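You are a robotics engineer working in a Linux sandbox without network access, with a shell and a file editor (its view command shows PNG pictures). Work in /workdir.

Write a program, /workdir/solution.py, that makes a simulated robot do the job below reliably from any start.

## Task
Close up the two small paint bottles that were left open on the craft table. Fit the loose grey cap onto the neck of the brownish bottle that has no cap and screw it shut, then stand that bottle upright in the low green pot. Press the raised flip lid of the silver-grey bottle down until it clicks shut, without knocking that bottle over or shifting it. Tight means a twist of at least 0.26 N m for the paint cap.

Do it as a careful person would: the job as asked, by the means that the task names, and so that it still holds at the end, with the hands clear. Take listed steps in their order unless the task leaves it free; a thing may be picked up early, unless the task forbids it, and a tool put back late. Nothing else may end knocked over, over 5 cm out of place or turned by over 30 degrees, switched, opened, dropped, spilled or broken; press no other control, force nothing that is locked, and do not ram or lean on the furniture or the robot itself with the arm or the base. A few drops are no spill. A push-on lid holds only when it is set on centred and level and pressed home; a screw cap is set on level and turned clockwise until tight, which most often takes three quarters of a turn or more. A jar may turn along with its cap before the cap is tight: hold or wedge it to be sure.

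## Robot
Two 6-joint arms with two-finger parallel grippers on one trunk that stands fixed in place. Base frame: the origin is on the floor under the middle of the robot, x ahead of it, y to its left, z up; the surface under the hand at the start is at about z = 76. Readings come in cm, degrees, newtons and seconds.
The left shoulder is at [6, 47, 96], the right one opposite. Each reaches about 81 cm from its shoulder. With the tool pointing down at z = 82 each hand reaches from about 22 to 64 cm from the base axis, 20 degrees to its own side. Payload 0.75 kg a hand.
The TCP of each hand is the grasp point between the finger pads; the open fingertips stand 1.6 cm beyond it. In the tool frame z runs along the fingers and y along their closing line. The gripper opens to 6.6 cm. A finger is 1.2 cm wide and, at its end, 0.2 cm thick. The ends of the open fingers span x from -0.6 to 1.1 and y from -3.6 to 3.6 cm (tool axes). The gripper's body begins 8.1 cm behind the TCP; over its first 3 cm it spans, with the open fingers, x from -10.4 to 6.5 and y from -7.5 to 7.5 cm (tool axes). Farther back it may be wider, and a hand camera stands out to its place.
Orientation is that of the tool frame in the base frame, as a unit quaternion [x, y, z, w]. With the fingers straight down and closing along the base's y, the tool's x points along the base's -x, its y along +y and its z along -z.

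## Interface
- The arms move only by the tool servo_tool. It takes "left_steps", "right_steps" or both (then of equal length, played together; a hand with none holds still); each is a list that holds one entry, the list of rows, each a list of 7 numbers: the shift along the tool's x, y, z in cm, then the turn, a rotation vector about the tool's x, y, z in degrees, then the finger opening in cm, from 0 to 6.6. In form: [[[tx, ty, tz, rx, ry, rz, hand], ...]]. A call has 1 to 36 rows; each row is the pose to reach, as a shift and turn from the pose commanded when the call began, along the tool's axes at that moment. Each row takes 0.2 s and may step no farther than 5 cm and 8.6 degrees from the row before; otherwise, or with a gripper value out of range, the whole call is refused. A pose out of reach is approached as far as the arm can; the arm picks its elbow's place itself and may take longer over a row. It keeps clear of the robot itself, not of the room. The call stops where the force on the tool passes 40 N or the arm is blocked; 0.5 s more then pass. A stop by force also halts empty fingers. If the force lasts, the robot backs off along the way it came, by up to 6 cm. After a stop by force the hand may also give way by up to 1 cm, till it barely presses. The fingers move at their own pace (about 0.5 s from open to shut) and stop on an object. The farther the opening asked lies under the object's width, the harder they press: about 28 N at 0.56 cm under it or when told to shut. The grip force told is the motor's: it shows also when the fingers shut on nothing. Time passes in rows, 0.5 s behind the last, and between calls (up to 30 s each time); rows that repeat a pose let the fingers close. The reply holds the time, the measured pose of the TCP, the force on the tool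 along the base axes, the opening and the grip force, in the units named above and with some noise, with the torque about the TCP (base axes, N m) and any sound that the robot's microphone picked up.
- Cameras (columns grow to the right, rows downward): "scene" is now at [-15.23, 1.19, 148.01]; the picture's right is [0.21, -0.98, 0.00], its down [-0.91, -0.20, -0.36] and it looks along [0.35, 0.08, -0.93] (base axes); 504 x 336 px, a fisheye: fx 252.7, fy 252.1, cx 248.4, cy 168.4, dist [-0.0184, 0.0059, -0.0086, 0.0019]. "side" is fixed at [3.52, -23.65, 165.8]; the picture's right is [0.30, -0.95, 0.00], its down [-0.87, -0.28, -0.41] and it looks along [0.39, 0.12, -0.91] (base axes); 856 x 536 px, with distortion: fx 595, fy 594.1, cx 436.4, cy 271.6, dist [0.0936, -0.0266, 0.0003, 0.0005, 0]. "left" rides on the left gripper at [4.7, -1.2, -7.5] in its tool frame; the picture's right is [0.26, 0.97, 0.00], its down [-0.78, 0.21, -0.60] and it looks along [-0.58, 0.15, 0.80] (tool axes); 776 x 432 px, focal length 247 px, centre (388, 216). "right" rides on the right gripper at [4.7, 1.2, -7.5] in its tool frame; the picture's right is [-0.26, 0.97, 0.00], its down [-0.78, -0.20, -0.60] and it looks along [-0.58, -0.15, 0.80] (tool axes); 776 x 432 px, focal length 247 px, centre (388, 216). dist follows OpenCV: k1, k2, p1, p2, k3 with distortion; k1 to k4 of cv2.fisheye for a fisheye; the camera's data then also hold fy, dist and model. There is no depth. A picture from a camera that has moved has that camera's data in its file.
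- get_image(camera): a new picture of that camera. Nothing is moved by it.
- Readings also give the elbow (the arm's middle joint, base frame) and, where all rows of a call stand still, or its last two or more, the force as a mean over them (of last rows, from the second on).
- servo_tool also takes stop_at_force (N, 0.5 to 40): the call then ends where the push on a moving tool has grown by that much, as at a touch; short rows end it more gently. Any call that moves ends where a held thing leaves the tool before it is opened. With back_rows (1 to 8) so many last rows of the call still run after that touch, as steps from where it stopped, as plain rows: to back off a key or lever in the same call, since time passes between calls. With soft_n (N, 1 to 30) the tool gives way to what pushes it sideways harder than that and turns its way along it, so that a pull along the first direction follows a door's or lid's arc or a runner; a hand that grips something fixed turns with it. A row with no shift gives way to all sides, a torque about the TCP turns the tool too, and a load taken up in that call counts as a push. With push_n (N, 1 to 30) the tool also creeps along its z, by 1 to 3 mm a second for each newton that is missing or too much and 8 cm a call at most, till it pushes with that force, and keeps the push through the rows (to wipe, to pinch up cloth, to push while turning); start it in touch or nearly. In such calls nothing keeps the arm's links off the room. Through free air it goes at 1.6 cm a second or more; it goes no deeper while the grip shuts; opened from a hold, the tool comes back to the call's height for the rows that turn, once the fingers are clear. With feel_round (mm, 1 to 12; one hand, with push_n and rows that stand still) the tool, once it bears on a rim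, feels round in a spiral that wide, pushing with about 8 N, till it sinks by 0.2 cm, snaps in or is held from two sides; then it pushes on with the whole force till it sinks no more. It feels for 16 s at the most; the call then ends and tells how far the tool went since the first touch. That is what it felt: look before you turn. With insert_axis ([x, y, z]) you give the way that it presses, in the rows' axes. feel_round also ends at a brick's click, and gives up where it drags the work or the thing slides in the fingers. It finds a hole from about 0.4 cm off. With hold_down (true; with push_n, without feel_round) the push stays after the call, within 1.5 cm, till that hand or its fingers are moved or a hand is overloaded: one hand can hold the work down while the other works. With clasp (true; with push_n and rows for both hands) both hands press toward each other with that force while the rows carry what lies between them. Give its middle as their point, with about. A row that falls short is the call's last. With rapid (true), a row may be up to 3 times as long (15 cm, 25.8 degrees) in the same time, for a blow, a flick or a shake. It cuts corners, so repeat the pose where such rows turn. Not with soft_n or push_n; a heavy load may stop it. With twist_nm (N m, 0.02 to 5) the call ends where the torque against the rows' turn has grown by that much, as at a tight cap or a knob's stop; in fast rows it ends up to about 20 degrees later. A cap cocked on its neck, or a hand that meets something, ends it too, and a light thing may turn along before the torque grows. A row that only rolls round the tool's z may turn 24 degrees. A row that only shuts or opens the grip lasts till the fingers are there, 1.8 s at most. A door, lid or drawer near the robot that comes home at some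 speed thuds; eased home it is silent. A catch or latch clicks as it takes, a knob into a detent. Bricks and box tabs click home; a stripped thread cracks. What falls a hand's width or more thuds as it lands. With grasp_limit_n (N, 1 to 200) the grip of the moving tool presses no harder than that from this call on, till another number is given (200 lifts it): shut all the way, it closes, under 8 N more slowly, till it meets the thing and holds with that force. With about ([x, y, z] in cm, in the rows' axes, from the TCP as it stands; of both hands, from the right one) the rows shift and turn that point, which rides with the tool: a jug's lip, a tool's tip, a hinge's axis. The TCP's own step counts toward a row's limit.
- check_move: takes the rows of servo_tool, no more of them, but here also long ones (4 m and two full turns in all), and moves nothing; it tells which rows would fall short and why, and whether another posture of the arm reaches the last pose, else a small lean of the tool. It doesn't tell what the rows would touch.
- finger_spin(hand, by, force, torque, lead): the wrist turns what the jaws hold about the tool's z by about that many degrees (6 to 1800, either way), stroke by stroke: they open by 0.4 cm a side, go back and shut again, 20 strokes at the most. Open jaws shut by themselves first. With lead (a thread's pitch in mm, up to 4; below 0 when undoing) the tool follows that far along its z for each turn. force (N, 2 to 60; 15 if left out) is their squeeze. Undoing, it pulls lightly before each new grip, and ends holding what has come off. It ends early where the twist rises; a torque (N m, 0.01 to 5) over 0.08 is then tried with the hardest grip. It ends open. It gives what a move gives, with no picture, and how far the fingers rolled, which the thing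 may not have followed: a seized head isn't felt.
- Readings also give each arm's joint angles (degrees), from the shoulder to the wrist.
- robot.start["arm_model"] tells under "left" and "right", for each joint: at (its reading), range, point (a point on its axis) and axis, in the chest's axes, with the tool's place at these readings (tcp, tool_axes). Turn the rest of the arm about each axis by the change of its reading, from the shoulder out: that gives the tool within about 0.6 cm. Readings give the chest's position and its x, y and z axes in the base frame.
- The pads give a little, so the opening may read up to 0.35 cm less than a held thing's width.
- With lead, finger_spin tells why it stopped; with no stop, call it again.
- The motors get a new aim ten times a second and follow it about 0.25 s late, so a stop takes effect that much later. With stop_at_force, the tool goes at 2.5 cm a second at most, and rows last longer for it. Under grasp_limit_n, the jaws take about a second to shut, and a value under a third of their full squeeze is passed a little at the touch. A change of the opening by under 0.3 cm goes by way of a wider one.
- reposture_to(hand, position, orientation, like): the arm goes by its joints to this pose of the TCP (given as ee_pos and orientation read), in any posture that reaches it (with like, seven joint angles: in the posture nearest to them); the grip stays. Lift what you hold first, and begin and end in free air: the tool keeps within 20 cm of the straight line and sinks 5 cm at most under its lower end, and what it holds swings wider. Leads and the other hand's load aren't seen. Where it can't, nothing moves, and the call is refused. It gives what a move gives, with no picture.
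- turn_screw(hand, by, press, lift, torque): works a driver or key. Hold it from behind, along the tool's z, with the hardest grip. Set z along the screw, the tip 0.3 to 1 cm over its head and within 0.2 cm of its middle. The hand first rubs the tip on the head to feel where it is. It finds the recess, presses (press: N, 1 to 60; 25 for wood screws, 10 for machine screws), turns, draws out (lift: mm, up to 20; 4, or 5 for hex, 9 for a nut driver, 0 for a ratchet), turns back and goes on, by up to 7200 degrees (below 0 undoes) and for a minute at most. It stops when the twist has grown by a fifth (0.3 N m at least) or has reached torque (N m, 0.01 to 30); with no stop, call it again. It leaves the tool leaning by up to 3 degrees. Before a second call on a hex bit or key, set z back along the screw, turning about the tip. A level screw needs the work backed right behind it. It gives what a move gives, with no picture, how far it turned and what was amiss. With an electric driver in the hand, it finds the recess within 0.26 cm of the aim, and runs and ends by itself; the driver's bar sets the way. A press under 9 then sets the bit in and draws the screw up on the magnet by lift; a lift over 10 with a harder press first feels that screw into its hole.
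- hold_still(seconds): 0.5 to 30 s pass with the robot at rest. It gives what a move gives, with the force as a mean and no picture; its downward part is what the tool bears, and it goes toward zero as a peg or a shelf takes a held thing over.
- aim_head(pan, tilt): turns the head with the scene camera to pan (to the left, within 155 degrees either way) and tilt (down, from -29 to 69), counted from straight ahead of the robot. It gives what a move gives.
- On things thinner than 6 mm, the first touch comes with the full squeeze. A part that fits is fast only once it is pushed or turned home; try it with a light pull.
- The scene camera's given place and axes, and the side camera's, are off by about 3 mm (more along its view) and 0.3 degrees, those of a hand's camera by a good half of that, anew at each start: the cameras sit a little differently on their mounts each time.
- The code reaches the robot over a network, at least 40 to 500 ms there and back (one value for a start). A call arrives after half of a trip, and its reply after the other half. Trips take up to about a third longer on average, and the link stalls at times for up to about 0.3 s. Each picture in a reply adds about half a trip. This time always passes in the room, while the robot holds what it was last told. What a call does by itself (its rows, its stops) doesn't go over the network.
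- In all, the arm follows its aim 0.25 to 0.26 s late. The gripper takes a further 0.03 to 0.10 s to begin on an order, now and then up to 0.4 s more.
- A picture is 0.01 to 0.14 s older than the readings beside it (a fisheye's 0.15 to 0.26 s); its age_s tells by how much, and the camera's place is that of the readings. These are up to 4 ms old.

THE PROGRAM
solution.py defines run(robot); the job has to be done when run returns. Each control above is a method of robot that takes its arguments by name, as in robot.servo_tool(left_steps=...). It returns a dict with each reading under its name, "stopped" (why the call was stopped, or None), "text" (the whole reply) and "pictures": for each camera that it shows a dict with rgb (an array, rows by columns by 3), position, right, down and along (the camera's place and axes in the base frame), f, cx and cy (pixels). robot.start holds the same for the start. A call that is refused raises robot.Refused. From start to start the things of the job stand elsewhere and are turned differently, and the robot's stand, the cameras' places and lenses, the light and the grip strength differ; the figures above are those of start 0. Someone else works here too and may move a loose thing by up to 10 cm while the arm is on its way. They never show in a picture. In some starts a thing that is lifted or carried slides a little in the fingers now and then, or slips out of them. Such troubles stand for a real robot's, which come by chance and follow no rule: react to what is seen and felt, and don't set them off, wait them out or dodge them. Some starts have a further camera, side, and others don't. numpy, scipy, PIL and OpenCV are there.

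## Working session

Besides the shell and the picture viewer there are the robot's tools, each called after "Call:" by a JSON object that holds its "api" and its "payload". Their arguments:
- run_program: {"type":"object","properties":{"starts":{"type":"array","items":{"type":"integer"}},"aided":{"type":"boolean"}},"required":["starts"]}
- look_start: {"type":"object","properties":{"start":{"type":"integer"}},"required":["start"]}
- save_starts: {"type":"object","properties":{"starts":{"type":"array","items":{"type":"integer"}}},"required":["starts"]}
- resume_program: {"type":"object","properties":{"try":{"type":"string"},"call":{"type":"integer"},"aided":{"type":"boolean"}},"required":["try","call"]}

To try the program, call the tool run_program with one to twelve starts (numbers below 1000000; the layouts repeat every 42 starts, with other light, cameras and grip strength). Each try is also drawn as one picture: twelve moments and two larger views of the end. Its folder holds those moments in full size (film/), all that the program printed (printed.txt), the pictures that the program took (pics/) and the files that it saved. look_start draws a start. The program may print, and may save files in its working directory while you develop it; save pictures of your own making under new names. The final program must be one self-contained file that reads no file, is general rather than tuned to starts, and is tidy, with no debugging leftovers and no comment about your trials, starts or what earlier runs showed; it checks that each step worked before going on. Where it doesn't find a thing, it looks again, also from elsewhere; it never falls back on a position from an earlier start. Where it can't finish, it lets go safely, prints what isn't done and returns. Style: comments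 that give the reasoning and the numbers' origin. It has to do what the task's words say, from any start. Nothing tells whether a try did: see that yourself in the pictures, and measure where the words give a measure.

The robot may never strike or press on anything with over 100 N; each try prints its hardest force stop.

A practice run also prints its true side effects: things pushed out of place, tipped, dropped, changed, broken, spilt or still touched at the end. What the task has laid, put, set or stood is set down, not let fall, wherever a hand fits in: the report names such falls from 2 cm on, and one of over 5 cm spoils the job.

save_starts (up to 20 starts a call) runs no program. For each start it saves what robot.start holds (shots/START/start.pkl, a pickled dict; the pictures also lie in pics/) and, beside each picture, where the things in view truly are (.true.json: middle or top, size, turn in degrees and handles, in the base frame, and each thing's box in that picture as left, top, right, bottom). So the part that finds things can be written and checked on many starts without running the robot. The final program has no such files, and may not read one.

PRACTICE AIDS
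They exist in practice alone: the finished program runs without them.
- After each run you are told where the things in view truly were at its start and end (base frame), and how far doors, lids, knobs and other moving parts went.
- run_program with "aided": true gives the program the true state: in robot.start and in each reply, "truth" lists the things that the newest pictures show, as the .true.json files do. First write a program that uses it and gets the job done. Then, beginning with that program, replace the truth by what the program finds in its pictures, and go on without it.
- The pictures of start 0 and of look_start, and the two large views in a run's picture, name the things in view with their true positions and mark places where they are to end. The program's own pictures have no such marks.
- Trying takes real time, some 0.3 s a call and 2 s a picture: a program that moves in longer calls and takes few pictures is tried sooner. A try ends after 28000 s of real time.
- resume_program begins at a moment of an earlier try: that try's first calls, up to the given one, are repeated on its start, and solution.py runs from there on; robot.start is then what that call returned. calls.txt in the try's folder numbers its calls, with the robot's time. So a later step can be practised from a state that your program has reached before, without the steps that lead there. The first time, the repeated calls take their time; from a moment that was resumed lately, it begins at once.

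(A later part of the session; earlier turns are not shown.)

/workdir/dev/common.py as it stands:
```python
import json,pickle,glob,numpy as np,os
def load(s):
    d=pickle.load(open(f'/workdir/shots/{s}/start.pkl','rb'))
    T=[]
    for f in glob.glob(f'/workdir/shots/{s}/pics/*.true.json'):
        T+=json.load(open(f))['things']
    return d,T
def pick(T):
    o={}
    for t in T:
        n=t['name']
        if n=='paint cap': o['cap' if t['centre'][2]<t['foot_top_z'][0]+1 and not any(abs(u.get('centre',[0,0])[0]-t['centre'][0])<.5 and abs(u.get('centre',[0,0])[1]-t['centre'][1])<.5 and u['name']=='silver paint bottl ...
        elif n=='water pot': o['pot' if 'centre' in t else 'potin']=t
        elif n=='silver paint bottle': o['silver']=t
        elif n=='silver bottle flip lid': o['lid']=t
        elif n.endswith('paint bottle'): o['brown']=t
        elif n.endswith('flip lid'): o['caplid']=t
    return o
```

View /tmp/a.png

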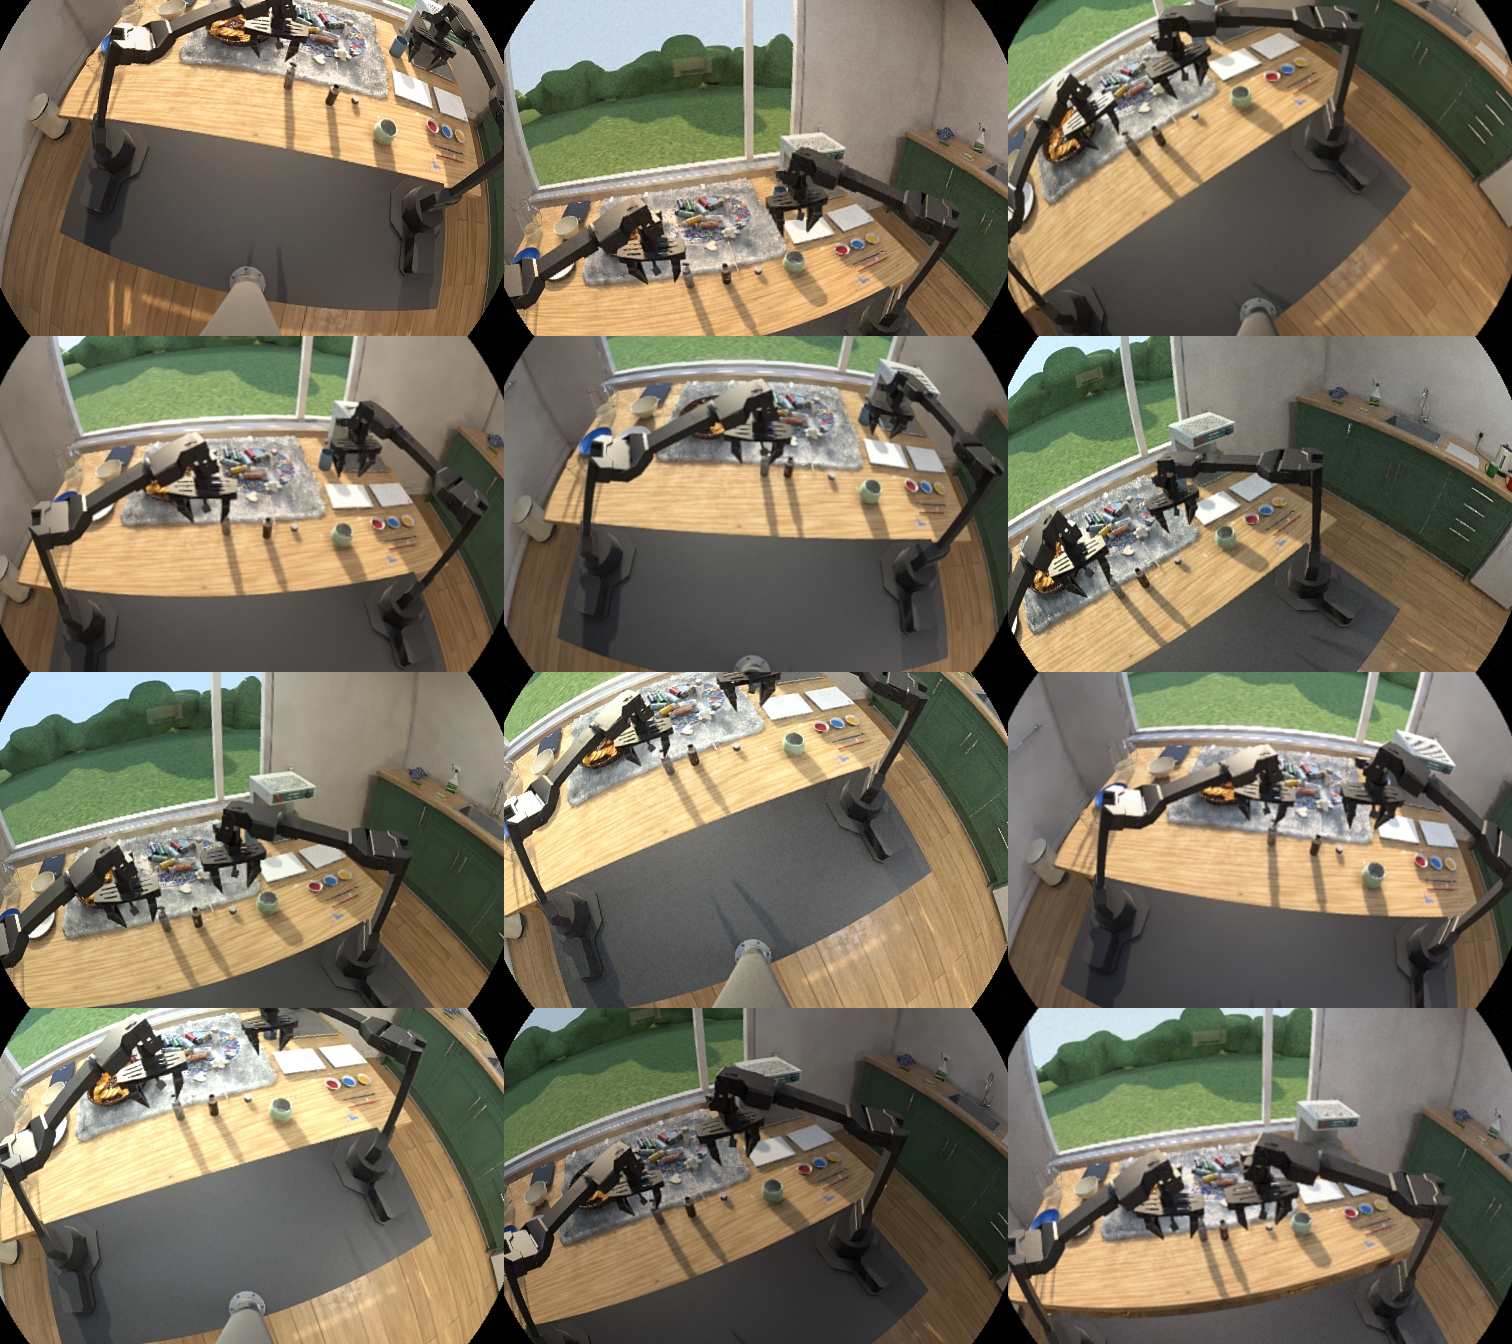

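View /tmp/b.png

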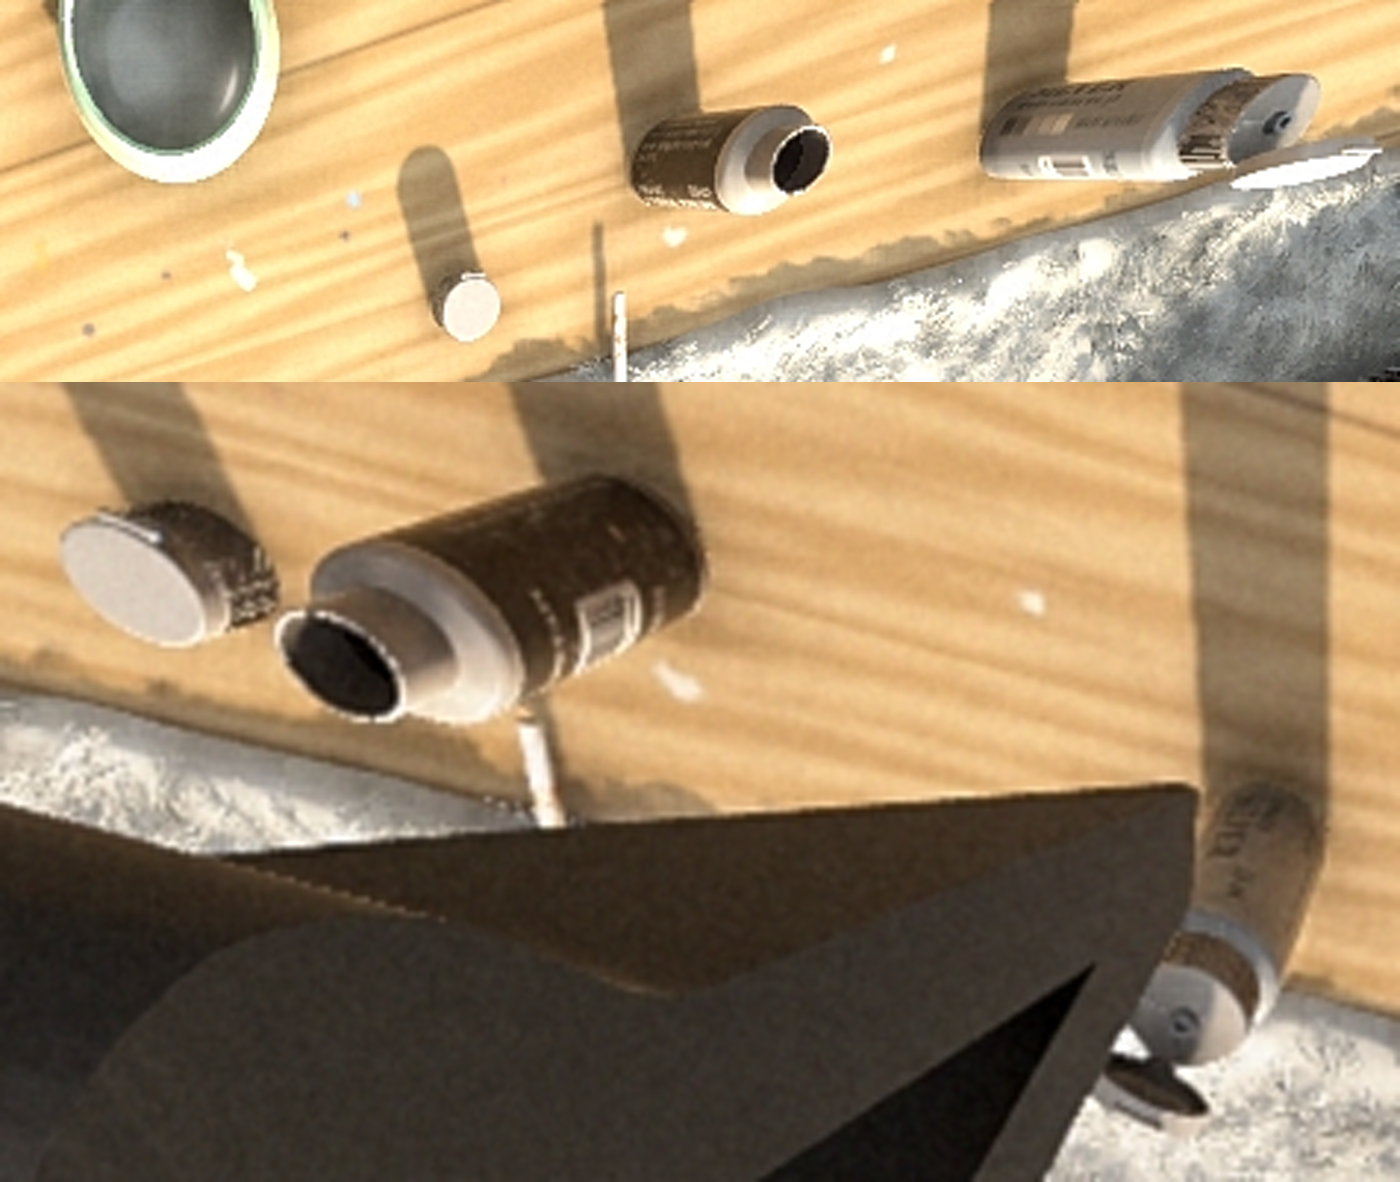

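```bash
cd /workdir/dev; cat >> common.py <<'E'
from scipy.spatial.transform import Rotation as Rot
from scipy.optimize import least_squares
import itertools
np.set_printoptions(precision=2,suppress=True,linewidth=170)
def camR(p): return np.array([p['right'],p['down'],p['along']]).T
def truepose(p,things,W=776,H=432):
    R0=camR(p);c0=np.array(p['position'])
    L=[t for t in things if 'box' in t and len(t.get('size',[]))==3 and t.get('tilt',1)==0]
    def res(x):
        R=Rot.from_rotvec(x[:3]).as_matrix()@R0;c=c0+x[3:];r=[]
        for t in L:
            P=np.array(list(itertools.product([-.5,.5],repeat=3)))*t['size']
            P=Rot.from_euler('z',t['yaw'],degrees=True).apply(P)+t['centre']
            q=(P-c)@R
            u=q[:,:2]/q[:,2:]*p['f']+[p['cx'],p['cy']]
            b=np.r_[u.min(0),u.max(0)];B=np.array(t['box'])
            ok=(B>1)&(B<np.array([W,H,W,H])-2)
            r+=list((b-B)[ok])
        return np.array(r+list(x[3:]*.1))
    s=least_squares(res,np.zeros(6),loss='soft_l1')
    return s.x,np.median(abs(s.fun)),len(s.fun)
E
python3 -c "
from common import *
for s in range(16):
  d,T=load(s)
  for h in ('left','right'):
    th=json.load(open(f'/workdir/shots/{s}/pics/000_{h}.true.json'))['things']
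    p=d['pictures'][h]
    x,e,n=truepose(p,th)
    tcp=Rot.from_rotvec(x[:3]).apply(np.array(d[h+'_ee_pos'])-p['position'])+p['position']+x[3:]
    print(s,h,np.degrees(x[:3]),x[3:],'tcp',tcp-d[h+'_ee_pos'],round(e,2),n)
"
```

```text
0 left [3.   4.25 3.21] [ 2.36 -1.8   4.47] tcp [ 1.7  -1.15  4.23] 4.05 27
0 right [ 2.64  3.81 -0.59] [ 1.   -0.31  1.68] tcp [0.47 0.01 1.34] 4.46 34
1 left [ 6.42  4.57 -4.44] [ 2.46 -1.92  1.51] tcp [ 1.97 -1.41  1.33] 0.73 14
1 right [-5.89  7.58 -3.97] [4.41 3.93 4.95] tcp [3.25 2.84 4.59] 2.61 27
2 left [0.44 5.02 1.37] [ 1.15 -0.51  2.89] tcp [ 0.44 -0.35  2.52] 2.46 35
2 right [ 5.66 16.25  1.59] [13.36 -3.42  9.48] tcp [11.05 -2.51  8.38] 3.31 39
3 left [ 6.06  6.01 -4.22] [ 3.13 -2.88  2.66] tcp [ 2.43 -2.38  2.36] 1.05 14
3 right [-0.14  3.72  3.75] [2.24 0.27 1.9 ] tcp [1.81 0.54 1.61] 3.36 35
4 left [ 4.16 -5.35 -0.99] [-0.93 -0.31 -0.77] tcp [-0.23  0.13 -0.19] 3.2 22
4 right [ 0.87  0.2  -2.72] [-1.52  0.3   0.61] tcp [-1.61  0.19  0.57] 3.96 37
5 left [11.21  0.21  2.54] [-3.34 -4.9   2.01] tcp [-3.46 -3.26  2.41] 0.83 18
5 right [ 3.28  2.15 -3.35] [-0.3   0.38  1.97] tcp [-0.66  0.57  1.73] 3.21 39
6 left [ 3.7   7.54 -1.5 ] [ 5.46 -0.8   2.09] tcp [ 4.48 -0.41  1.62] 0.87 14
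6 right [ 1.33  8.67 -4.15] [3.37 1.81 7.3 ] tcp [2.07 1.7  6.66] 0.73 23
7 left [ 3.57 -1.69 -0.67] [-0.07 -0.03  0.64] tcp [0.17 0.37 0.87] 2.0 35
7 right [ 1.99  1.64 -1.28] [0.95 0.59 3.03] tcp [0.7  0.75 2.86] 4.22 39
8 left [ 2.13 -1.02 -2.11] [-0.01 -0.25  1.64] tcp [ 0.18 -0.14  1.78] 2.12 39
8 right [-3.96  2.96  4.96] [1.69 1.65 3.44] tcp [1.42 1.51 3.31] 0.8 23
9 left [ 2.47 -1.81  2.57] [-0.38 -1.1  -0.71] tcp [-0.22 -0.56 -0.48] 2.38 21
9 right [-1.52  1.49  1.28] [1.71 0.46 1.23] tcp [1.55 0.35 1.15] 2.0 38
10 left [ 3.29 -1.24 -0.89] [ 0.26 -0.6   1.37] tcp [ 0.45 -0.24  1.56] 1.9 35
10 right [-1.47  3.13 -3.34] [2.67 0.41 3.99] tcp [ 2.16 -0.05  3.79] 2.28 39
11 left [  3.17 -14.02   0.48] [-15.02  -2.15   0.56] tcp [-13.36  -1.72   2.  ] 1.6 19
11 right [ -5.44 -36.48  -4.66] [-17.96   8.49 -22.71] tcp [-14.56   7.42 -18.28] 1.8 15
12 left [-2.31  9.09  3.34] [ 3.22 -0.52  4.55] tcp [ 1.9  -0.61  3.88] 3.24 30
12 right [-3.61  5.07 -2.63] [2.83 1.76 1.76] tcp [2.06 1.08 1.48] 1.9 33
13 left [ 0.66 -2.33  0.16] [-2.25 -0.95 -0.1 ] tcp [-1.95 -0.85  0.12] 0.91 14
13 right [ 6.51 17.76 -1.63] [11.15 -4.6   7.14] tcp [ 8.56 -3.76  5.98] 3.17 19
14 left [2.24 2.21 2.3 ] [ 0.85 -1.31  2.83] tcp [ 0.5  -0.83  2.71] 2.45 35
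14 right [-2.15  7.89 -1.72] [3.82 1.92 4.18] tcp [2.69 1.5  3.66] 2.02 27
15 left [ 2.21 -1.85  0.2 ] [ 0.55 -1.43  1.81] tcp [ 0.79 -1.12  2.03] 2.13 35
15 right [-0.55  1.81  1.21] [1.92 0.73 1.77] tcp [1.71 0.75 1.64] 2.4 35
```

```bash
cd /workdir; cat > dev/lib0.py <<'E'
import numpy as np, pickle, cv2
from scipy.spatial.transform import Rotation as Rot
np.set_printoptions(precision=2,suppress=True,linewidth=170)
LOG=[]
def frame(az,down,roll=0):
    """tool z at azimuth az, pitched down; tool -x is up/outward"""
    a,d=np.radians([az,down])
    z=np.array([np.cos(a)*np.cos(d),np.sin(a)*np.cos(d),-np.sin(d)])
    y=np.array([-np.sin(a),np.cos(a),0])
    return np.array([np.cross(y,z),y,z]).T@Rot.from_euler('z',roll,degrees=True).as_matrix()
class Arm:
    def __init__(s,robot,h):
        s.robot,s.h=robot,h; s.r=robot.start
        s.p=s.pos();s.R=s.rot();s.g=6.6
    def pos(s): return np.array(s.r[s.h+'_ee_pos'])
    def rot(s): return Rot.from_quat(s.r[s.h+'_orientation']).as_matrix()
    def move(s,p=None,R=None,g=None,v=3,w=7,hold=0,**kw):
        p=s.p if p is None else np.array(p,float);R=s.R if R is None else R;g=s.g if g is None else g
        d=s.R.T@(p-s.p);rv=Rot.from_matrix(s.R.T@R).as_rotvec(degrees=True)
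        n=int(max(1,np.ceil(np.linalg.norm(d)/v),np.ceil(np.linalg.norm(rv)/w)))
        rows=[[*(d*i/n),*(rv*i/n),g] for i in range(1,n+1)]
        rows+=[rows[-1]]*hold
        s.r=s.robot.servo_tool(**{s.h+'_steps':[np.array(rows).tolist()]},**kw)
        s.p,s.R,s.g=p,R,g
        LOG.append(('move',s.h,p,R,{k:v for k,v in s.r.items() if k!='pictures'}))
        print(s.h,'t',s.r['t'],'cmd',p,'err',s.pos()-p,Rot.from_matrix(s.rot()@R.T).as_rotvec(degrees=True),'F',s.r[s.h+'_ft_force'],s.r[s.h+'_wrist_torque'],'gap',s.r[s.h+'_finger_gap'],s.r[s.h+'_gripper_force'],s.r['stopped'],list(s.r['pictures']))
        return s.r
def pic(robot,c):
    r=robot.get_image(camera=c);LOG.append(('pic',c,r));return r
def save(): pickle.dump(LOG,open('log.pkl','wb'))
E
cat dev/lib0.py > solution.py; cat >> solution.py <<'E'
def run(robot):
    L,R=Arm(robot,'left'),Arm(robot,'right')
    r=robot.aim_head(pan=-12,tilt=52);print(r['text'],list(r))
    r=pic(robot,'scene');print(r['text'][:600],list(r))
    r=L.move([30,20,98],frame(-40,60));print(r['text'])
    r=R.move([46,-27,96],frame(0,90));pic(robot,'right')
    r=R.move([49,-20,96],frame(0,90));pic(robot,'right')
    r=R.move([47,-27,84],frame(0,90));pic(robot,'right')
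    r=R.move([47,-27,81],frame(0,90));pic(robot,'right');pic(robot,'side')
    r=R.move([47,-27,92],frame(0,90))
    r=R.move([43.7,-17,90],frame(0,90));pic(robot,'right')
    L.move([32,-2,88],frame(-45,25));pic(robot,'left')
    L.move([36,-9,83],frame(-45,25));pic(robot,'left');pic(robot,'right');pic(robot,'side');pic(robot,'scene')
    R.move([43.7,-17,96],frame(-45,90));pic(robot,'left');pic(robot,'right')
    L.move([30,10,90],frame(-45,25))
    R.move([47,-2,95],frame(45,90));pic(robot,'right')
    R.move([47,-2,93],frame(0,90));pic(robot,'right')
    R.move([47,-2,93],frame(90,90));pic(robot,'right')
    r=robot.check_move(right_steps=[[[0,0,-5,0,0,0,6],[-30,0,-5,0,0,0,6]]]);print(r)
    save()
E
```

```text
(no output)
```

Call:
{"api": "run_program", "payload": {"starts": [0], "aided": true}}

```text
start 0: the program ran to its end; ended at 30 s after 33 calls; force stops 0; side effects: none; picture: runs/003_start0/film.png
truly, at the start (base frame, cm): stone taupe paint bottle middle [43.7, -17.0, 80.7], turned -36.0 degrees; water pot top [34.3, -37.6, 76.4], turned -153.0 degrees; silver bottle flip lid middle [48.2, -1.4, 87.2], turned to 70.0 degrees (shut 0.0, open 150.0); paint cap middle [47.0, -1.0, 84.9], turned 180.0 degrees; silver paint bottle middle [47.0, -1.0, 80.7], turned 180.0 degrees; water pot middle [34.3, -37.6, 79.2], turned -153.0 degrees; stone taupe bottle flip lid middle [47.0, -27.0, 78.0], turned to -0.0 degrees (shut 0.0, open 150.0); paint cap middle [47.0, -27.0, 76.8], turned 180.0 degrees; flat paintbrush middle [57.8, -19.7, 77.2], turned 0.0 degrees; red paint dish middle [45.0, -63.0, 77.3], turned 180.0 degrees; blank canvas middle [63.0, -56.0, 76.8], turned -92.0 degrees; clay heart middle [64.4, -11.6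, 77.4], turned 180.0 degrees; tea biscuit middle [67.5, 18.8, 79.2], turned 177.0 degrees; tea biscuit middle [68.2, 17.2, 79.0], turned 177.0 degrees; grape middle [69.1, 14.1, 78.5], turned 180.0 degrees; grape middle [70.4, 13.3, 79.9], turned 180.0 degrees
truly, at the end (base frame, cm): stone taupe paint bottle middle [43.7, -17.0, 80.7], turned -36.0 degrees; water pot top [34.3, -37.6, 76.4], turned -153.0 degrees; silver bottle flip lid middle [48.2, -1.4, 87.2], turned to 70.0 degrees (shut 0.0, open 150.0); paint cap middle [47.0, -1.0, 84.9], turned 180.0 degrees; silver paint bottle middle [47.0, -1.0, 80.7], turned 180.0 degrees; flat paintbrush middle [57.8, -19.7, 77.2], turned 0.0 degrees; clay heart middle [64.4, -11.6, 77.4], turned 180.0 degrees; stone taupe bottle flip lid middle [47.0, -27.0, 78.0], turned to -0.0 degrees (shut 0.0, open 150.0); paint cap middle [47.0, -27.0, 76.8], turned 180.0 degrees; clay flower middle [69.9, -21.9, 78.9], turned 180.0 degrees; paint cap middle [76.9, -8.6, 78.9], turned -4.0 degrees; raw sienna bottle flip lid middle [77.0, -7.5, 78.9], turned to 0.0 degrees (shut 0.0, open 150.0); grape middle [71.7, 11.6, 80.7], turned 180.0 degrees; raw sienna paint bottle middle [76.5, -12.8, 78.9], turned -4.0 degrees; grape middle [70.4, 13.3, 79.9], turned 180.0 degrees; grape middle [69.1, 14.1, 78.5], turned 180.0 degrees
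truly, parts that move: silver bottle flip lid turns from 0 (shut) to 150 (open) degrees: 70 at the start, 70 to 70 on the way, 70 at the end; stone taupe bottle flip lid turns from 0 (shut) to 150 (open) degrees: -0 at the start, -0 to -0 on the way, -0 at the end; ivory bottle flip lid turns from 0 (shut) to 150 (open) degrees: -0 at the start, -0 to -0 on the way, -0 at the end; raw sienna bottle flip lid turns from 0 (shut) to 150 (open) degrees: 0 at the start, 0 to 0 on the way, 0 at the end
ow 1, 2 (row 1: the arm is stretched; short by 2.9 cm and 0.0 degrees; no clear posture reaches the last pose from here)', 'truth': [{'name': 'stone taupe paint bottle', 'centre': [43.7, -17.0, 80.7], 'size': [3.4, 3.4, 9.4], 'yaw': -36.0, 'tilt': 0, 'foot_top_z': [76.0, 85.4]}, {'name': 'water pot', 'top': [34.3, -37.6, 76.4], 'size': [4.6, 4.6], 'yaw': -153.0}, {'name': 'silver bottle flip lid', 'centre': [48.2, -1.4, 87.2], 'handles': [[47.8, -1.3, 88.6]], 'moves': 'turns', 'axis': [0.3, 0.95, 0.0], 'pivot': [48.4, -1.5, 85.7], 'now': 70.0, 'shut_open': [0.0, 150.0]}, {'name': 'paint cap', 'centre': [47.0, -1.0, 84.9], 'size': [2.8, 2.8, 1.6], 'yaw': 180.0, 'tilt': 0, 'foot_top_z': [84.0, 85.7]}, {'name': 'silver paint bottle', 'centre': [47.0, -1.0, 80.7], 'size': [3.4, 3.4, 9.4], 'yaw': 180.0, 'tilt': 0, 'foot_top_z': [76.0, 85.4]}, {'name': 'flat paintbrush', 'centre': [57.8, -19.7, 77.2], 'size': [18.6, 0.7, 0.7], 'yaw': 0.0, 'tilt': 0, 'foot_top_z': [76.8, 77.5]}, {'name': 'clay heart', 'centre': [64.4, -11.6, 77.4], 'size': [5.7, 5.3, 1.2], 'yaw': 180.0, 'tilt': 0, 'foot_top_z': [76.8, 78.0]}, {'name': 'stone taupe bottle flip lid', 'centre': [47.0, -27.0, 78.0], 'handles': [[45.5, -26.7, 78.1]], 'moves': 'turns', 'axis': [0.19, 0.98, 0.0], 'pivot': [48.4, -27.3, 77.7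], 'now': -0.0, 'shut_open': [0.0, 150.0]}, {'name': 'paint cap', 'centre': [47.0, -27.0, 76.8], 'size': [2.8, 2.8, 1.6], 'yaw': 180.0, 'tilt': 0, 'foot_top_z': [76.0, 77.6]}, {'name': 'clay flower', 'centre': [69.9, -21.9, 78.9], 'size': [7.3, 8.2, 3.5], 'yaw': 180.0, 'tilt': 0, 'foot_top_z': [77.2, 80.7]}, {'name': 'paint cap', 'centre': [76.9, -8.6, 78.9], 'size': [2.8, 2.8, 1.6], 'yaw': -4.0, 'tilt': 90, 'foot_top_z': [77.3, 80.5]}, {'name': 'raw sienna bottle flip lid', 'centre': [77.0, -7.5, 78.9], 'handles': [[78.1, -7.5, 79.9]], 'moves': 'turns', 'axis': [-0.66, 0.05, 0.75], 'pivot': [75.9, -7.7, 77.9], 'now': 0.0, 'shut_open': [0.0, 150.0]}, {'name': 'grape', 'centre': [71.7, 11.6, 80.7], 'size': [1.9, 2.0, 1.7], 'yaw': 180.0, 'tilt': 0, 'foot_top_z': [79.8, 81.5]}, {'name': 'raw sienna paint bottle', 'centre': [76.5, -12.8, 78.9], 'size': [3.4, 3.4, 9.4], 'yaw': -4.0, 'tilt': 90, 'foot_top_z': [76.9, 80.9]}, {'name': 'grape', 'centre': [70.4, 13.3, 79.9], 'size': [2.2, 1.9, 1.9], 'yaw': 180.0, 'tilt': 0, 'foot_top_z': [79.0, 80.9]}, {'name': 'grape', 'centre': [69.1, 14.1, 78.5], 'size': [1.9, 1.6, 1.6], 'yaw': 180.0, 'tilt': 0, 'foot_top_z': [77.7, 79.3]}], 'pictures': {}}
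```

```bash
cd /workdir/runs/003_start0; ls . pics film; cut -c1-420 printed.txt; head -12 calls.txt | cut -c1-200
```

```text
.:
calls.txt
film
film.png
log.pkl
pics
printed.txt
solution.py

film:
00_0s.png
01_2s.png
02_2s.png
03_7s.png
04_13s.png
05_13s.png
06_17s.png
07_17s.png
08_24s.png
09_30s.png
10_30s.png
11_30s.png

pics:
000_left.json
000_left.png
000_right.json
000_right.png
000_scene.json
000_scene.png
000_side.json
000_side.png
002_scene.json
002_scene.png
005_right.json
005_right.png
008_right.json
008_right.png
010_right.json
010_right.png
012_right.json
012_right.png
013_side.json
013_side.png
017_right.json
017_right.png
019_left.json
019_left.png
021_left.json
021_left.png
022_right.json
022_right.png
023_side.json
023_side.png
024_scene.json
024_scene.png
026_left.json
026_left.png
027_right.json
027_right.png
031_right.json
031_right.png
033_right.json
033_right.png
036_right.json
036_right.png
t: 1.4
left_ee_pos: [35.07, 5.04, 101.93]
left_orientation: [0.001, 1.0, 0.006, -0.004]
left_ft_force: [2.8, -4.7, 3.3]
left_wrist_torque: [0.3, 0.1, 0.03]
left_finger_gap: 6.59
left_gripper_force: 0.0
left_joint angles: [55.3, 33.8, 0.0, 47.9, 0.0, 99.1, 55.2]
left_elbow: [18.3, 29.21, 117.61]
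right_ee_pos: [42.8, -37.48, 107.4]
right_orientation: [-0.002, 1.0, -0.003, -0.005]
right_ft_force: [-4.0, -1.5, -3.9]
right_wrist_torque: [0.16, -0.27, 0.05]
right_finger_gap: 6.59
right_gripper_force: 0.0
right_joint angles: [14.6, 4.5, 0.0, 81.7, -0.2, 94.4, 14.4]
right_elbow: [14.0, -44.92, 125.4]
chest position: [-0.01, -0.01, 96.0]
chest axes: [[1.0, 0.0, 0.0], [0.0, 1.0, 0.0], [0.0, 0.0, 1.0]]
head pan, tilt: [-12.0, 52.0] ['stopped', 'text', 't', 'left_ee_pos', 'left_orientation', 'left_ft_force', 'left_wrist_torque', 'left_finger_gap', 'left_gripper_force', 'left_joint angles', 'left_elbow', 'right_ee_pos', 'right_orientation', 'right_ft_force', 'right_wrist_torque', 'right_finger_gap', 'right_gripper_force', 'right_joint angles', 'right_elbow', 'chest position', 'chest axes', 'head pan, tilt', 'truth', 
taken ['stopped', 'text', 'taken', 'truth', 'pictures']
left t 3.7 cmd [30. 20. 98.] err [ 0.02 -0.14 -0.19] [0.26 0.33 0.2 ] F [7.1, -10.7, 1.0] [0.28, 0.09, 0.02] gap 6.59 0.0 None []
t: 3.7
left_ee_pos: [30.02, 19.86, 97.81]
left_orientation: [0.329, 0.909, -0.087, 0.24]
left_ft_force: [7.1, -10.7, 1.0]
left_wrist_torque: [0.28, 0.09, 0.02]
left_finger_gap: 6.59
left_gripper_force: 0.0
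left_joint angles: [51.7, -13.5, 0.0, 125.8, -9.2, 39.1, 17.5]
left_elbow: [5.18, 48.01, 126.6]
right_ee_pos: [42.8, -37.48, 107.42]
right_orientation: [-0.002, 1.0, -0.003, -0.005]
right_ft_force: [-1.7, -0.9, -1.4]
right_wrist_torque: [0.15, -0.21, 0.0]
right_finger_gap: 6.59
right_gripper_force: 0.1
right_joint angles: [14.6, 4.6, 0.0, 81.7, -0.2, 94.4, 14.4]
right_elbow: [14.0, -44.92, 125.4]
left joints allow a turn about the tool's z of: [190.0, -150.0]
chest position: [-0.01, -0.01, 96.0]
chest axes: [[1.0, 0.0, 0.0], [0.0, 1.0, 0.0], [0.0, 0.0, 1.0]]
head pan, tilt: [-12.0, 52.0]
right t 5.5 cmd [ 46. -27.  96.] err [-0.32 -0.29  0.27] [-0.23  0.23  0.11] F [-15.4, -8.2, -3.6] [-0.13, 0.31, 0.03] gap 6.59 0.0 None []
right t 6.8 cmd [ 49. -20.  96.] err [-0.17 -0.2   0.17] [-0.11  0.    0.11] F [-18.5, -13.4, -6.5] [0.26, -0.18, 0.01] gap 6.59 0.0 None []
right t 8.6 cmd [ 47. -27.  84.] err [ 0.02 -0.05 -0.73] [-0.69  1.15 -0.11] F [15.5, 7.2, -2.5] [-0.16, 0.18, -0.01] gap 6.59 0.1 None []
right t 9.5 cmd [ 47. -27.  81.] err [0.38 0.11 0.74] [ 0.11 -0.57  0.  ] F [3.6, 3.3, 5.0] [-0.15, 0.25, 0.01] gap 6.59 0.1 None []
right t 11.2 cmd [ 47. -27.  92.] err [-0.2  -0.18 -1.63] [-1.03  1.72 -0.11] F [-1.1, -1.2, -9.0] [0.05, -0.31, -0.01] gap 6.59 0.0 None []
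right t 12.5 cmd [ 43.7 -17.   90. ] err [-0.06 -0.21  0.24] [-0.23 -0.11  0.11] F [-14.7, -11.7, -1.7] [0.26, -0.19, 0.02] gap 6.59 0.0 None []
left t 15.1 cmd [32. -2. 88.] err [0.09 0.3  0.46] [0.14 0.21 0.28] F [-3.4, 10.5, 5.5] [0.16, 0.36, -0.11] gap 6.59 0.1 None []
left t 16.6 cmd [36. -9. 83.] err [-0.05  0.23  0.68] [-0.4  -0.25 -0.09] F [-6.1, 14.0, 5.4] [-0.18, -0.37, 0.16] gap 6.59 0.1 None []
right t 19.1 cmd [ 43.7 -17.   96. ] err [-0.08 -0.18 -1.79] [-1.69  1.32  0.59] F [-0.7, -1.5, -8.7] [0.16, -0.36, 0.01] gap 6.59 0.1 None []
left t 21.5 cmd [30. 10. 90.] err [-0.16 -0.29 -0.38] [ 0.44  0.4  -0.29] F [3.9, -10.9, -7.1] [0.23, 0.39, -0.05] gap 6.59 0.0 None []
right t 24.2 cmd [47. -2. 95.] err [-0.78 -4.06  0.34] [ -0.34  -0.39 -24.13] F [-9.5, -9.1, -0.8] [0.3, -0.17, -0.03] gap 6.59 0.1 None []
right t 26.4 cmd [47. -2. 93.] err [-0.83 -4.07 -1.7 ] [ -2.19   0.69 -23.43] F [25.7, 24.9, 2.6] [-0.32, 0.21, 0.02] gap 6.59 0.0 None []
right t 29.7 cmd [47. -2. 93.] err [-0.91 -4.09 -1.59] [ -1.88   0.57 -23.92] F [-7.5, -7.5, -8.0] [0.3, -0.29, -0.01] gap 6.59 0.0 None []
{'stopped': None, 'text': 'right hand would fall short: row 1, 2 (row 1: the arm is stretched; short by 2.9 cm and 0.0 degrees; no clear posture reaches the last pose from here)', 'right hand would fall short': 'row 1, 2 (row 1: the arm is stretched; short by 2.9 cm and 0.0 degrees; no clear posture reaches the last pose from here)', 'truth': [{'name': 'stone taupe paint bottle', 'centre': [43.7, -17.0, 80.7], 'size'
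1 1.4 s aim_head
2 1.5 s get_image
3 3.7 s servo_tool
4 5.5 s servo_tool
5 5.6 s get_image
6 6.8 s servo_tool
7 6.9 s get_image
8 8.6 s servo_tool
9 8.7 s get_image
10 9.5 s servo_tool
11 9.6 s get_image
12 9.7 s get_image
```

View /workdir/runs/003_start0/film.png

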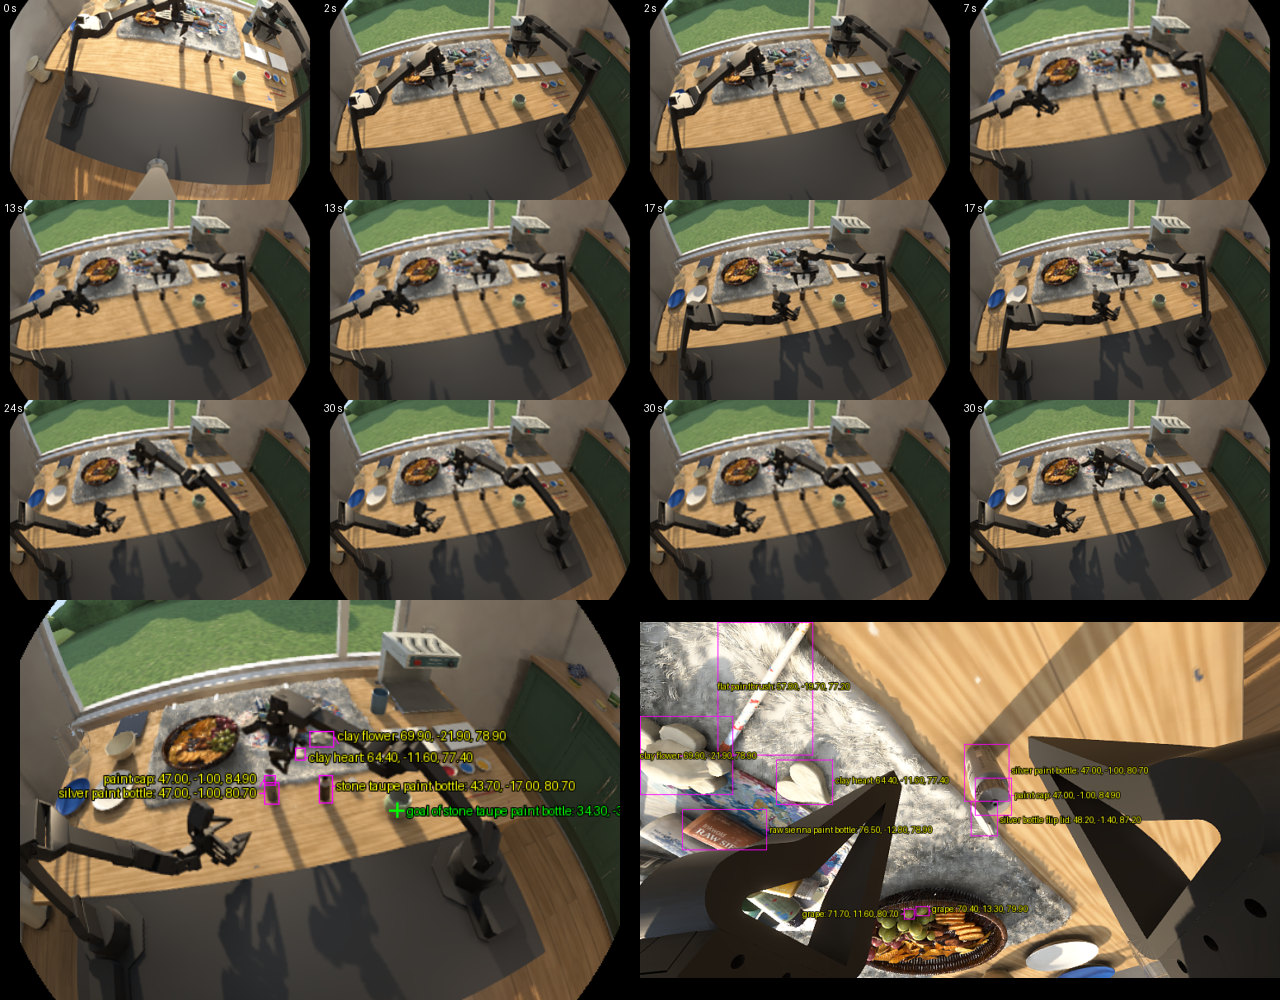

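```bash
cd /workdir; cat > dev/mont.py <<'E'
import sys,cv2,numpy as np
# mont.py out cols width file[:x0,y0,x1,y1] ...
out,cols,w=sys.argv[1],int(sys.argv[2]),int(sys.argv[3])
ims=[]
for a in sys.argv[4:]:
    f,*c=a.split(':');im=cv2.imread(f)
    if c:
        x0,y0,x1,y1=map(int,c[0].split(','));im=im[y0:y1,x0:x1]
    im=cv2.resize(im,(w,int(im.shape[0]*w/im.shape[1])),interpolation=cv2.INTER_CUBIC if w>im.shape[1] else cv2.INTER_AREA)
    p=f.split('/');lab=p[-1][:-4]+' '+''.join(q for q in p if 'start' in q)
    cv2.putText(im,lab,(3,14),0,.5,(0,255,0),1);ims.append(im)
h=max(i.shape[0] for i in ims)
ims=[np.pad(i,((0,h-i.shape[0]),(0,0),(0,0))) for i in ims]
while len(ims)%cols: ims.append(ims[0]*0)
cv2.imwrite(out,np.vstack([np.hstack(ims[i:i+cols]) for i in range(0,len(ims),cols)]))
E
cd runs/003_start0/pics; python3 /workdir/dev/mont.py /tmp/a.png 2 776 005_right.png 012_right.png 022_right.png 021_left.png 023_side.png:250,100,640,380 024_scene.png:150,90,400,250
```

```text
(no output)
```

View /tmp/a.png

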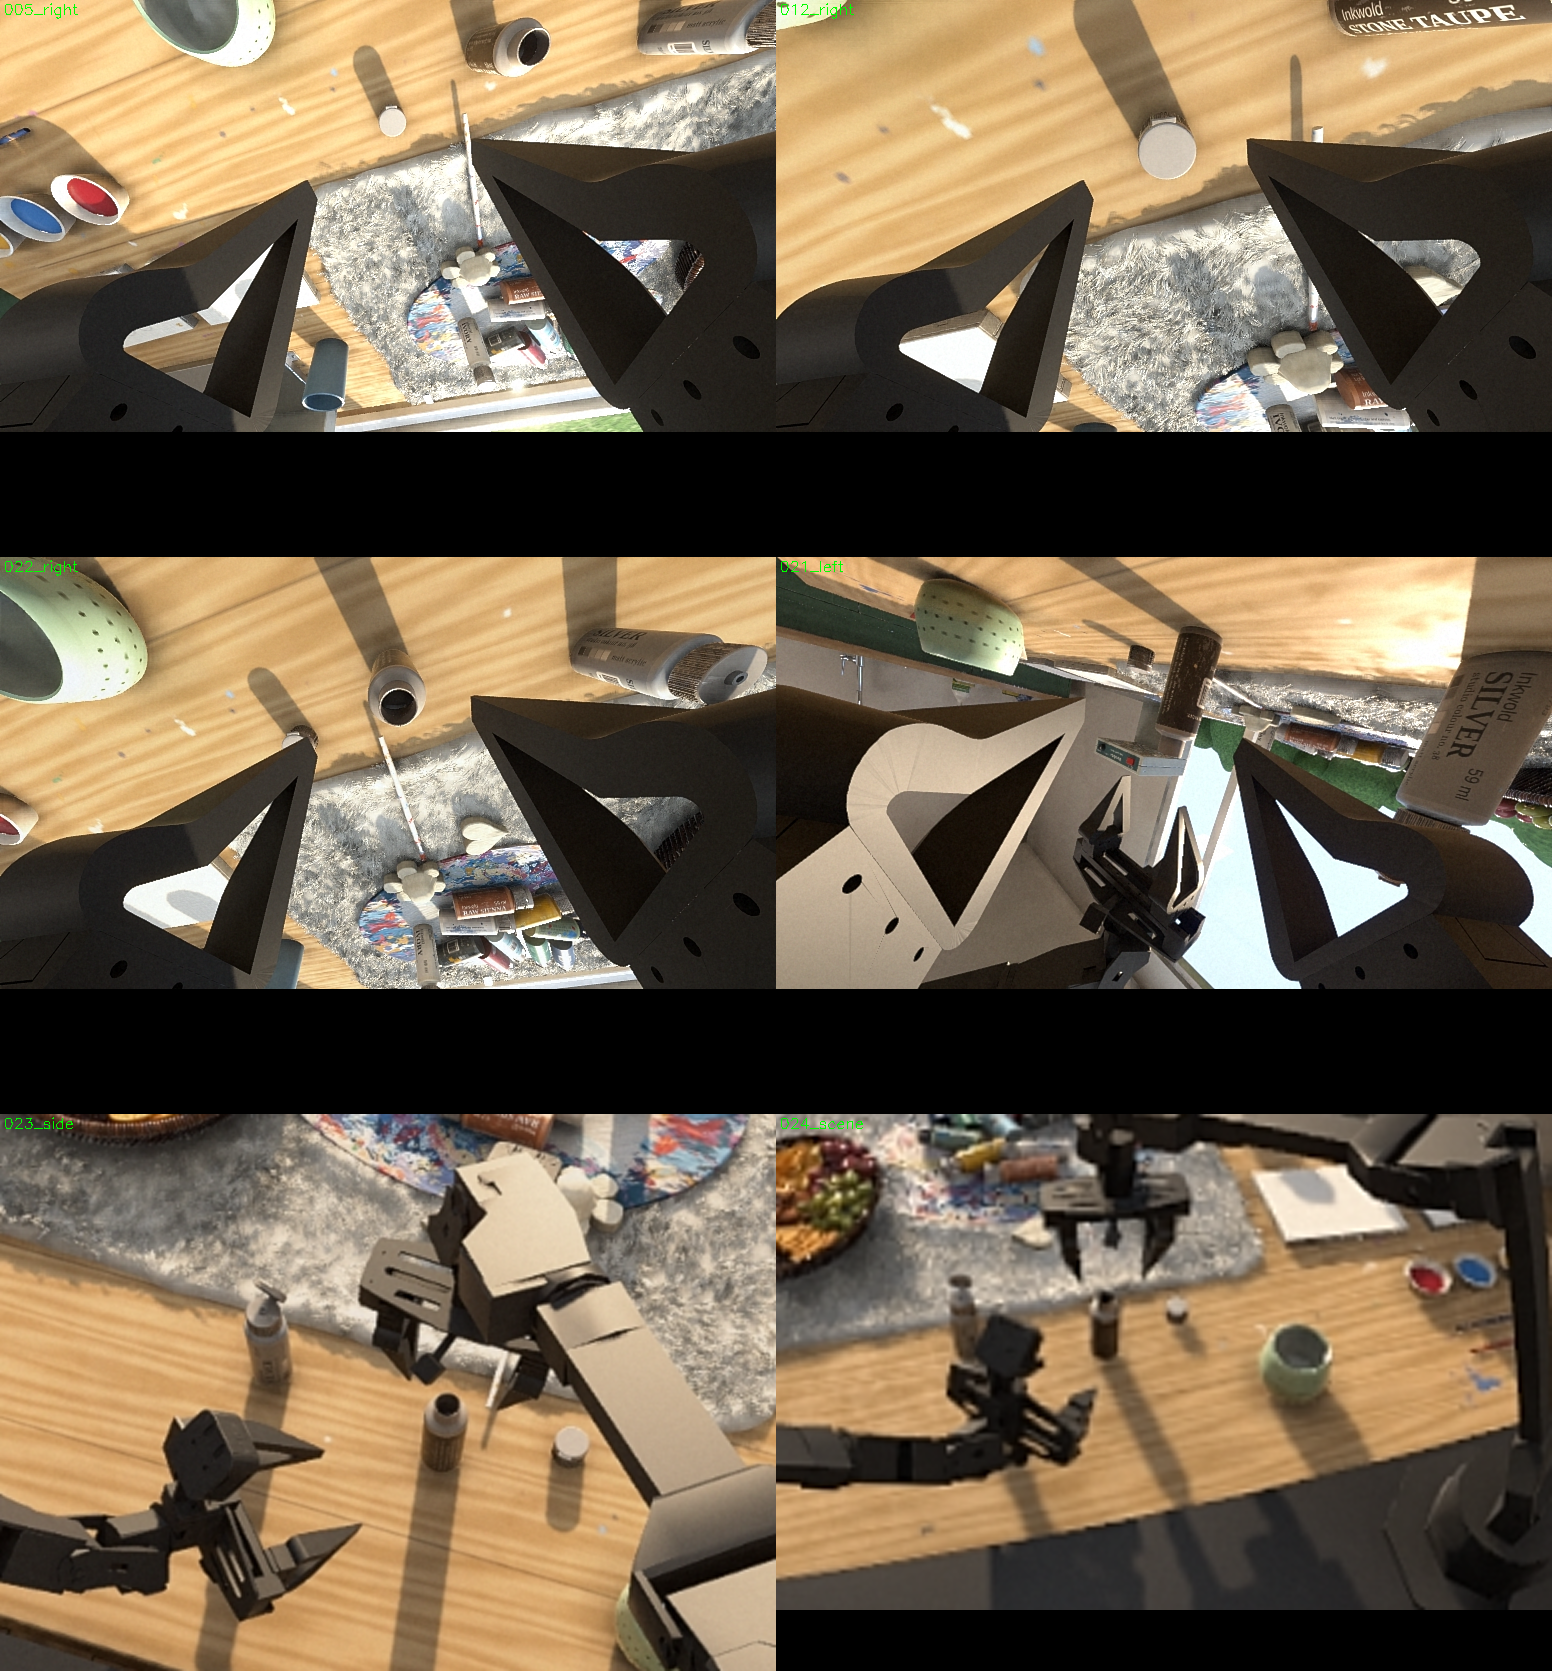

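```bash
cd /workdir/dev; cat >> common.py <<'E'
import cv2
def proj(p,P,R=None,c=None):
    R=camR(p) if R is None else R;c=np.array(p['position']) if c is None else c
    q=(P-c)@R;z=np.maximum(q[...,2],1e-3);x,y=q[...,0]/z,q[...,1]/z
    if p.get('model')=='fisheye':
        r=np.hypot(x,y)+1e-9;t=np.arctan(r);k=p['dist'];s=t*(1+k[0]*t**2+k[1]*t**4+k[2]*t**6+k[3]*t**8)/r;x,y=x*s,y*s
    elif p.get('model')=='radial':
        r=x*x+y*y;k=p['dist'];s=1+k[0]*r+k[1]*r*r;x,y=x*s+2*k[2]*x*y+k[3]*(r+2*x*x),y*s+k[2]*(r+2*y*y)+2*k[3]*x*y
    return np.stack([x*p['f']+p['cx'],y*p.get('fy',p['f'])+p['cy']],-1)
def ortho(p,box,res,z=76,R=None,c=None):
    X,Y=np.meshgrid(np.arange(box[1],box[0],-res),np.arange(box[3],box[2],-res),indexing='ij')
    u=proj(p,np.stack([X,Y,X*0+z],-1),R,c).astype('f')
    return cv2.remap(p['rgb'],u[...,0],u[...,1],cv2.INTER_CUBIC)
def pics(run):
    L=pickle.load(open(glob.glob(f'/workdir/runs/{run}*/log.pkl')[0],'rb'))
    return [(l[1],l[2]['pictures'][l[1]]) for l in L if l[0]=='pic']
E
python3 -c "
from common import *
P=pics('003')
print([p[0] for p in P])
ims=[ortho(P[i][1],(22,75,-55,15),.1) for i in (0,5,1,2)]
cv2.imwrite('/tmp/a.png',np.vstack([np.hstack(ims[:2]),np.hstack(ims[2:])])[:,:,::-1])
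"
```

```text
['scene', 'right', 'right', 'right', 'right', 'side', 'right', 'left', 'left', 'right', 'side', 'scene', 'left', 'right', 'right', 'right', 'right']
```

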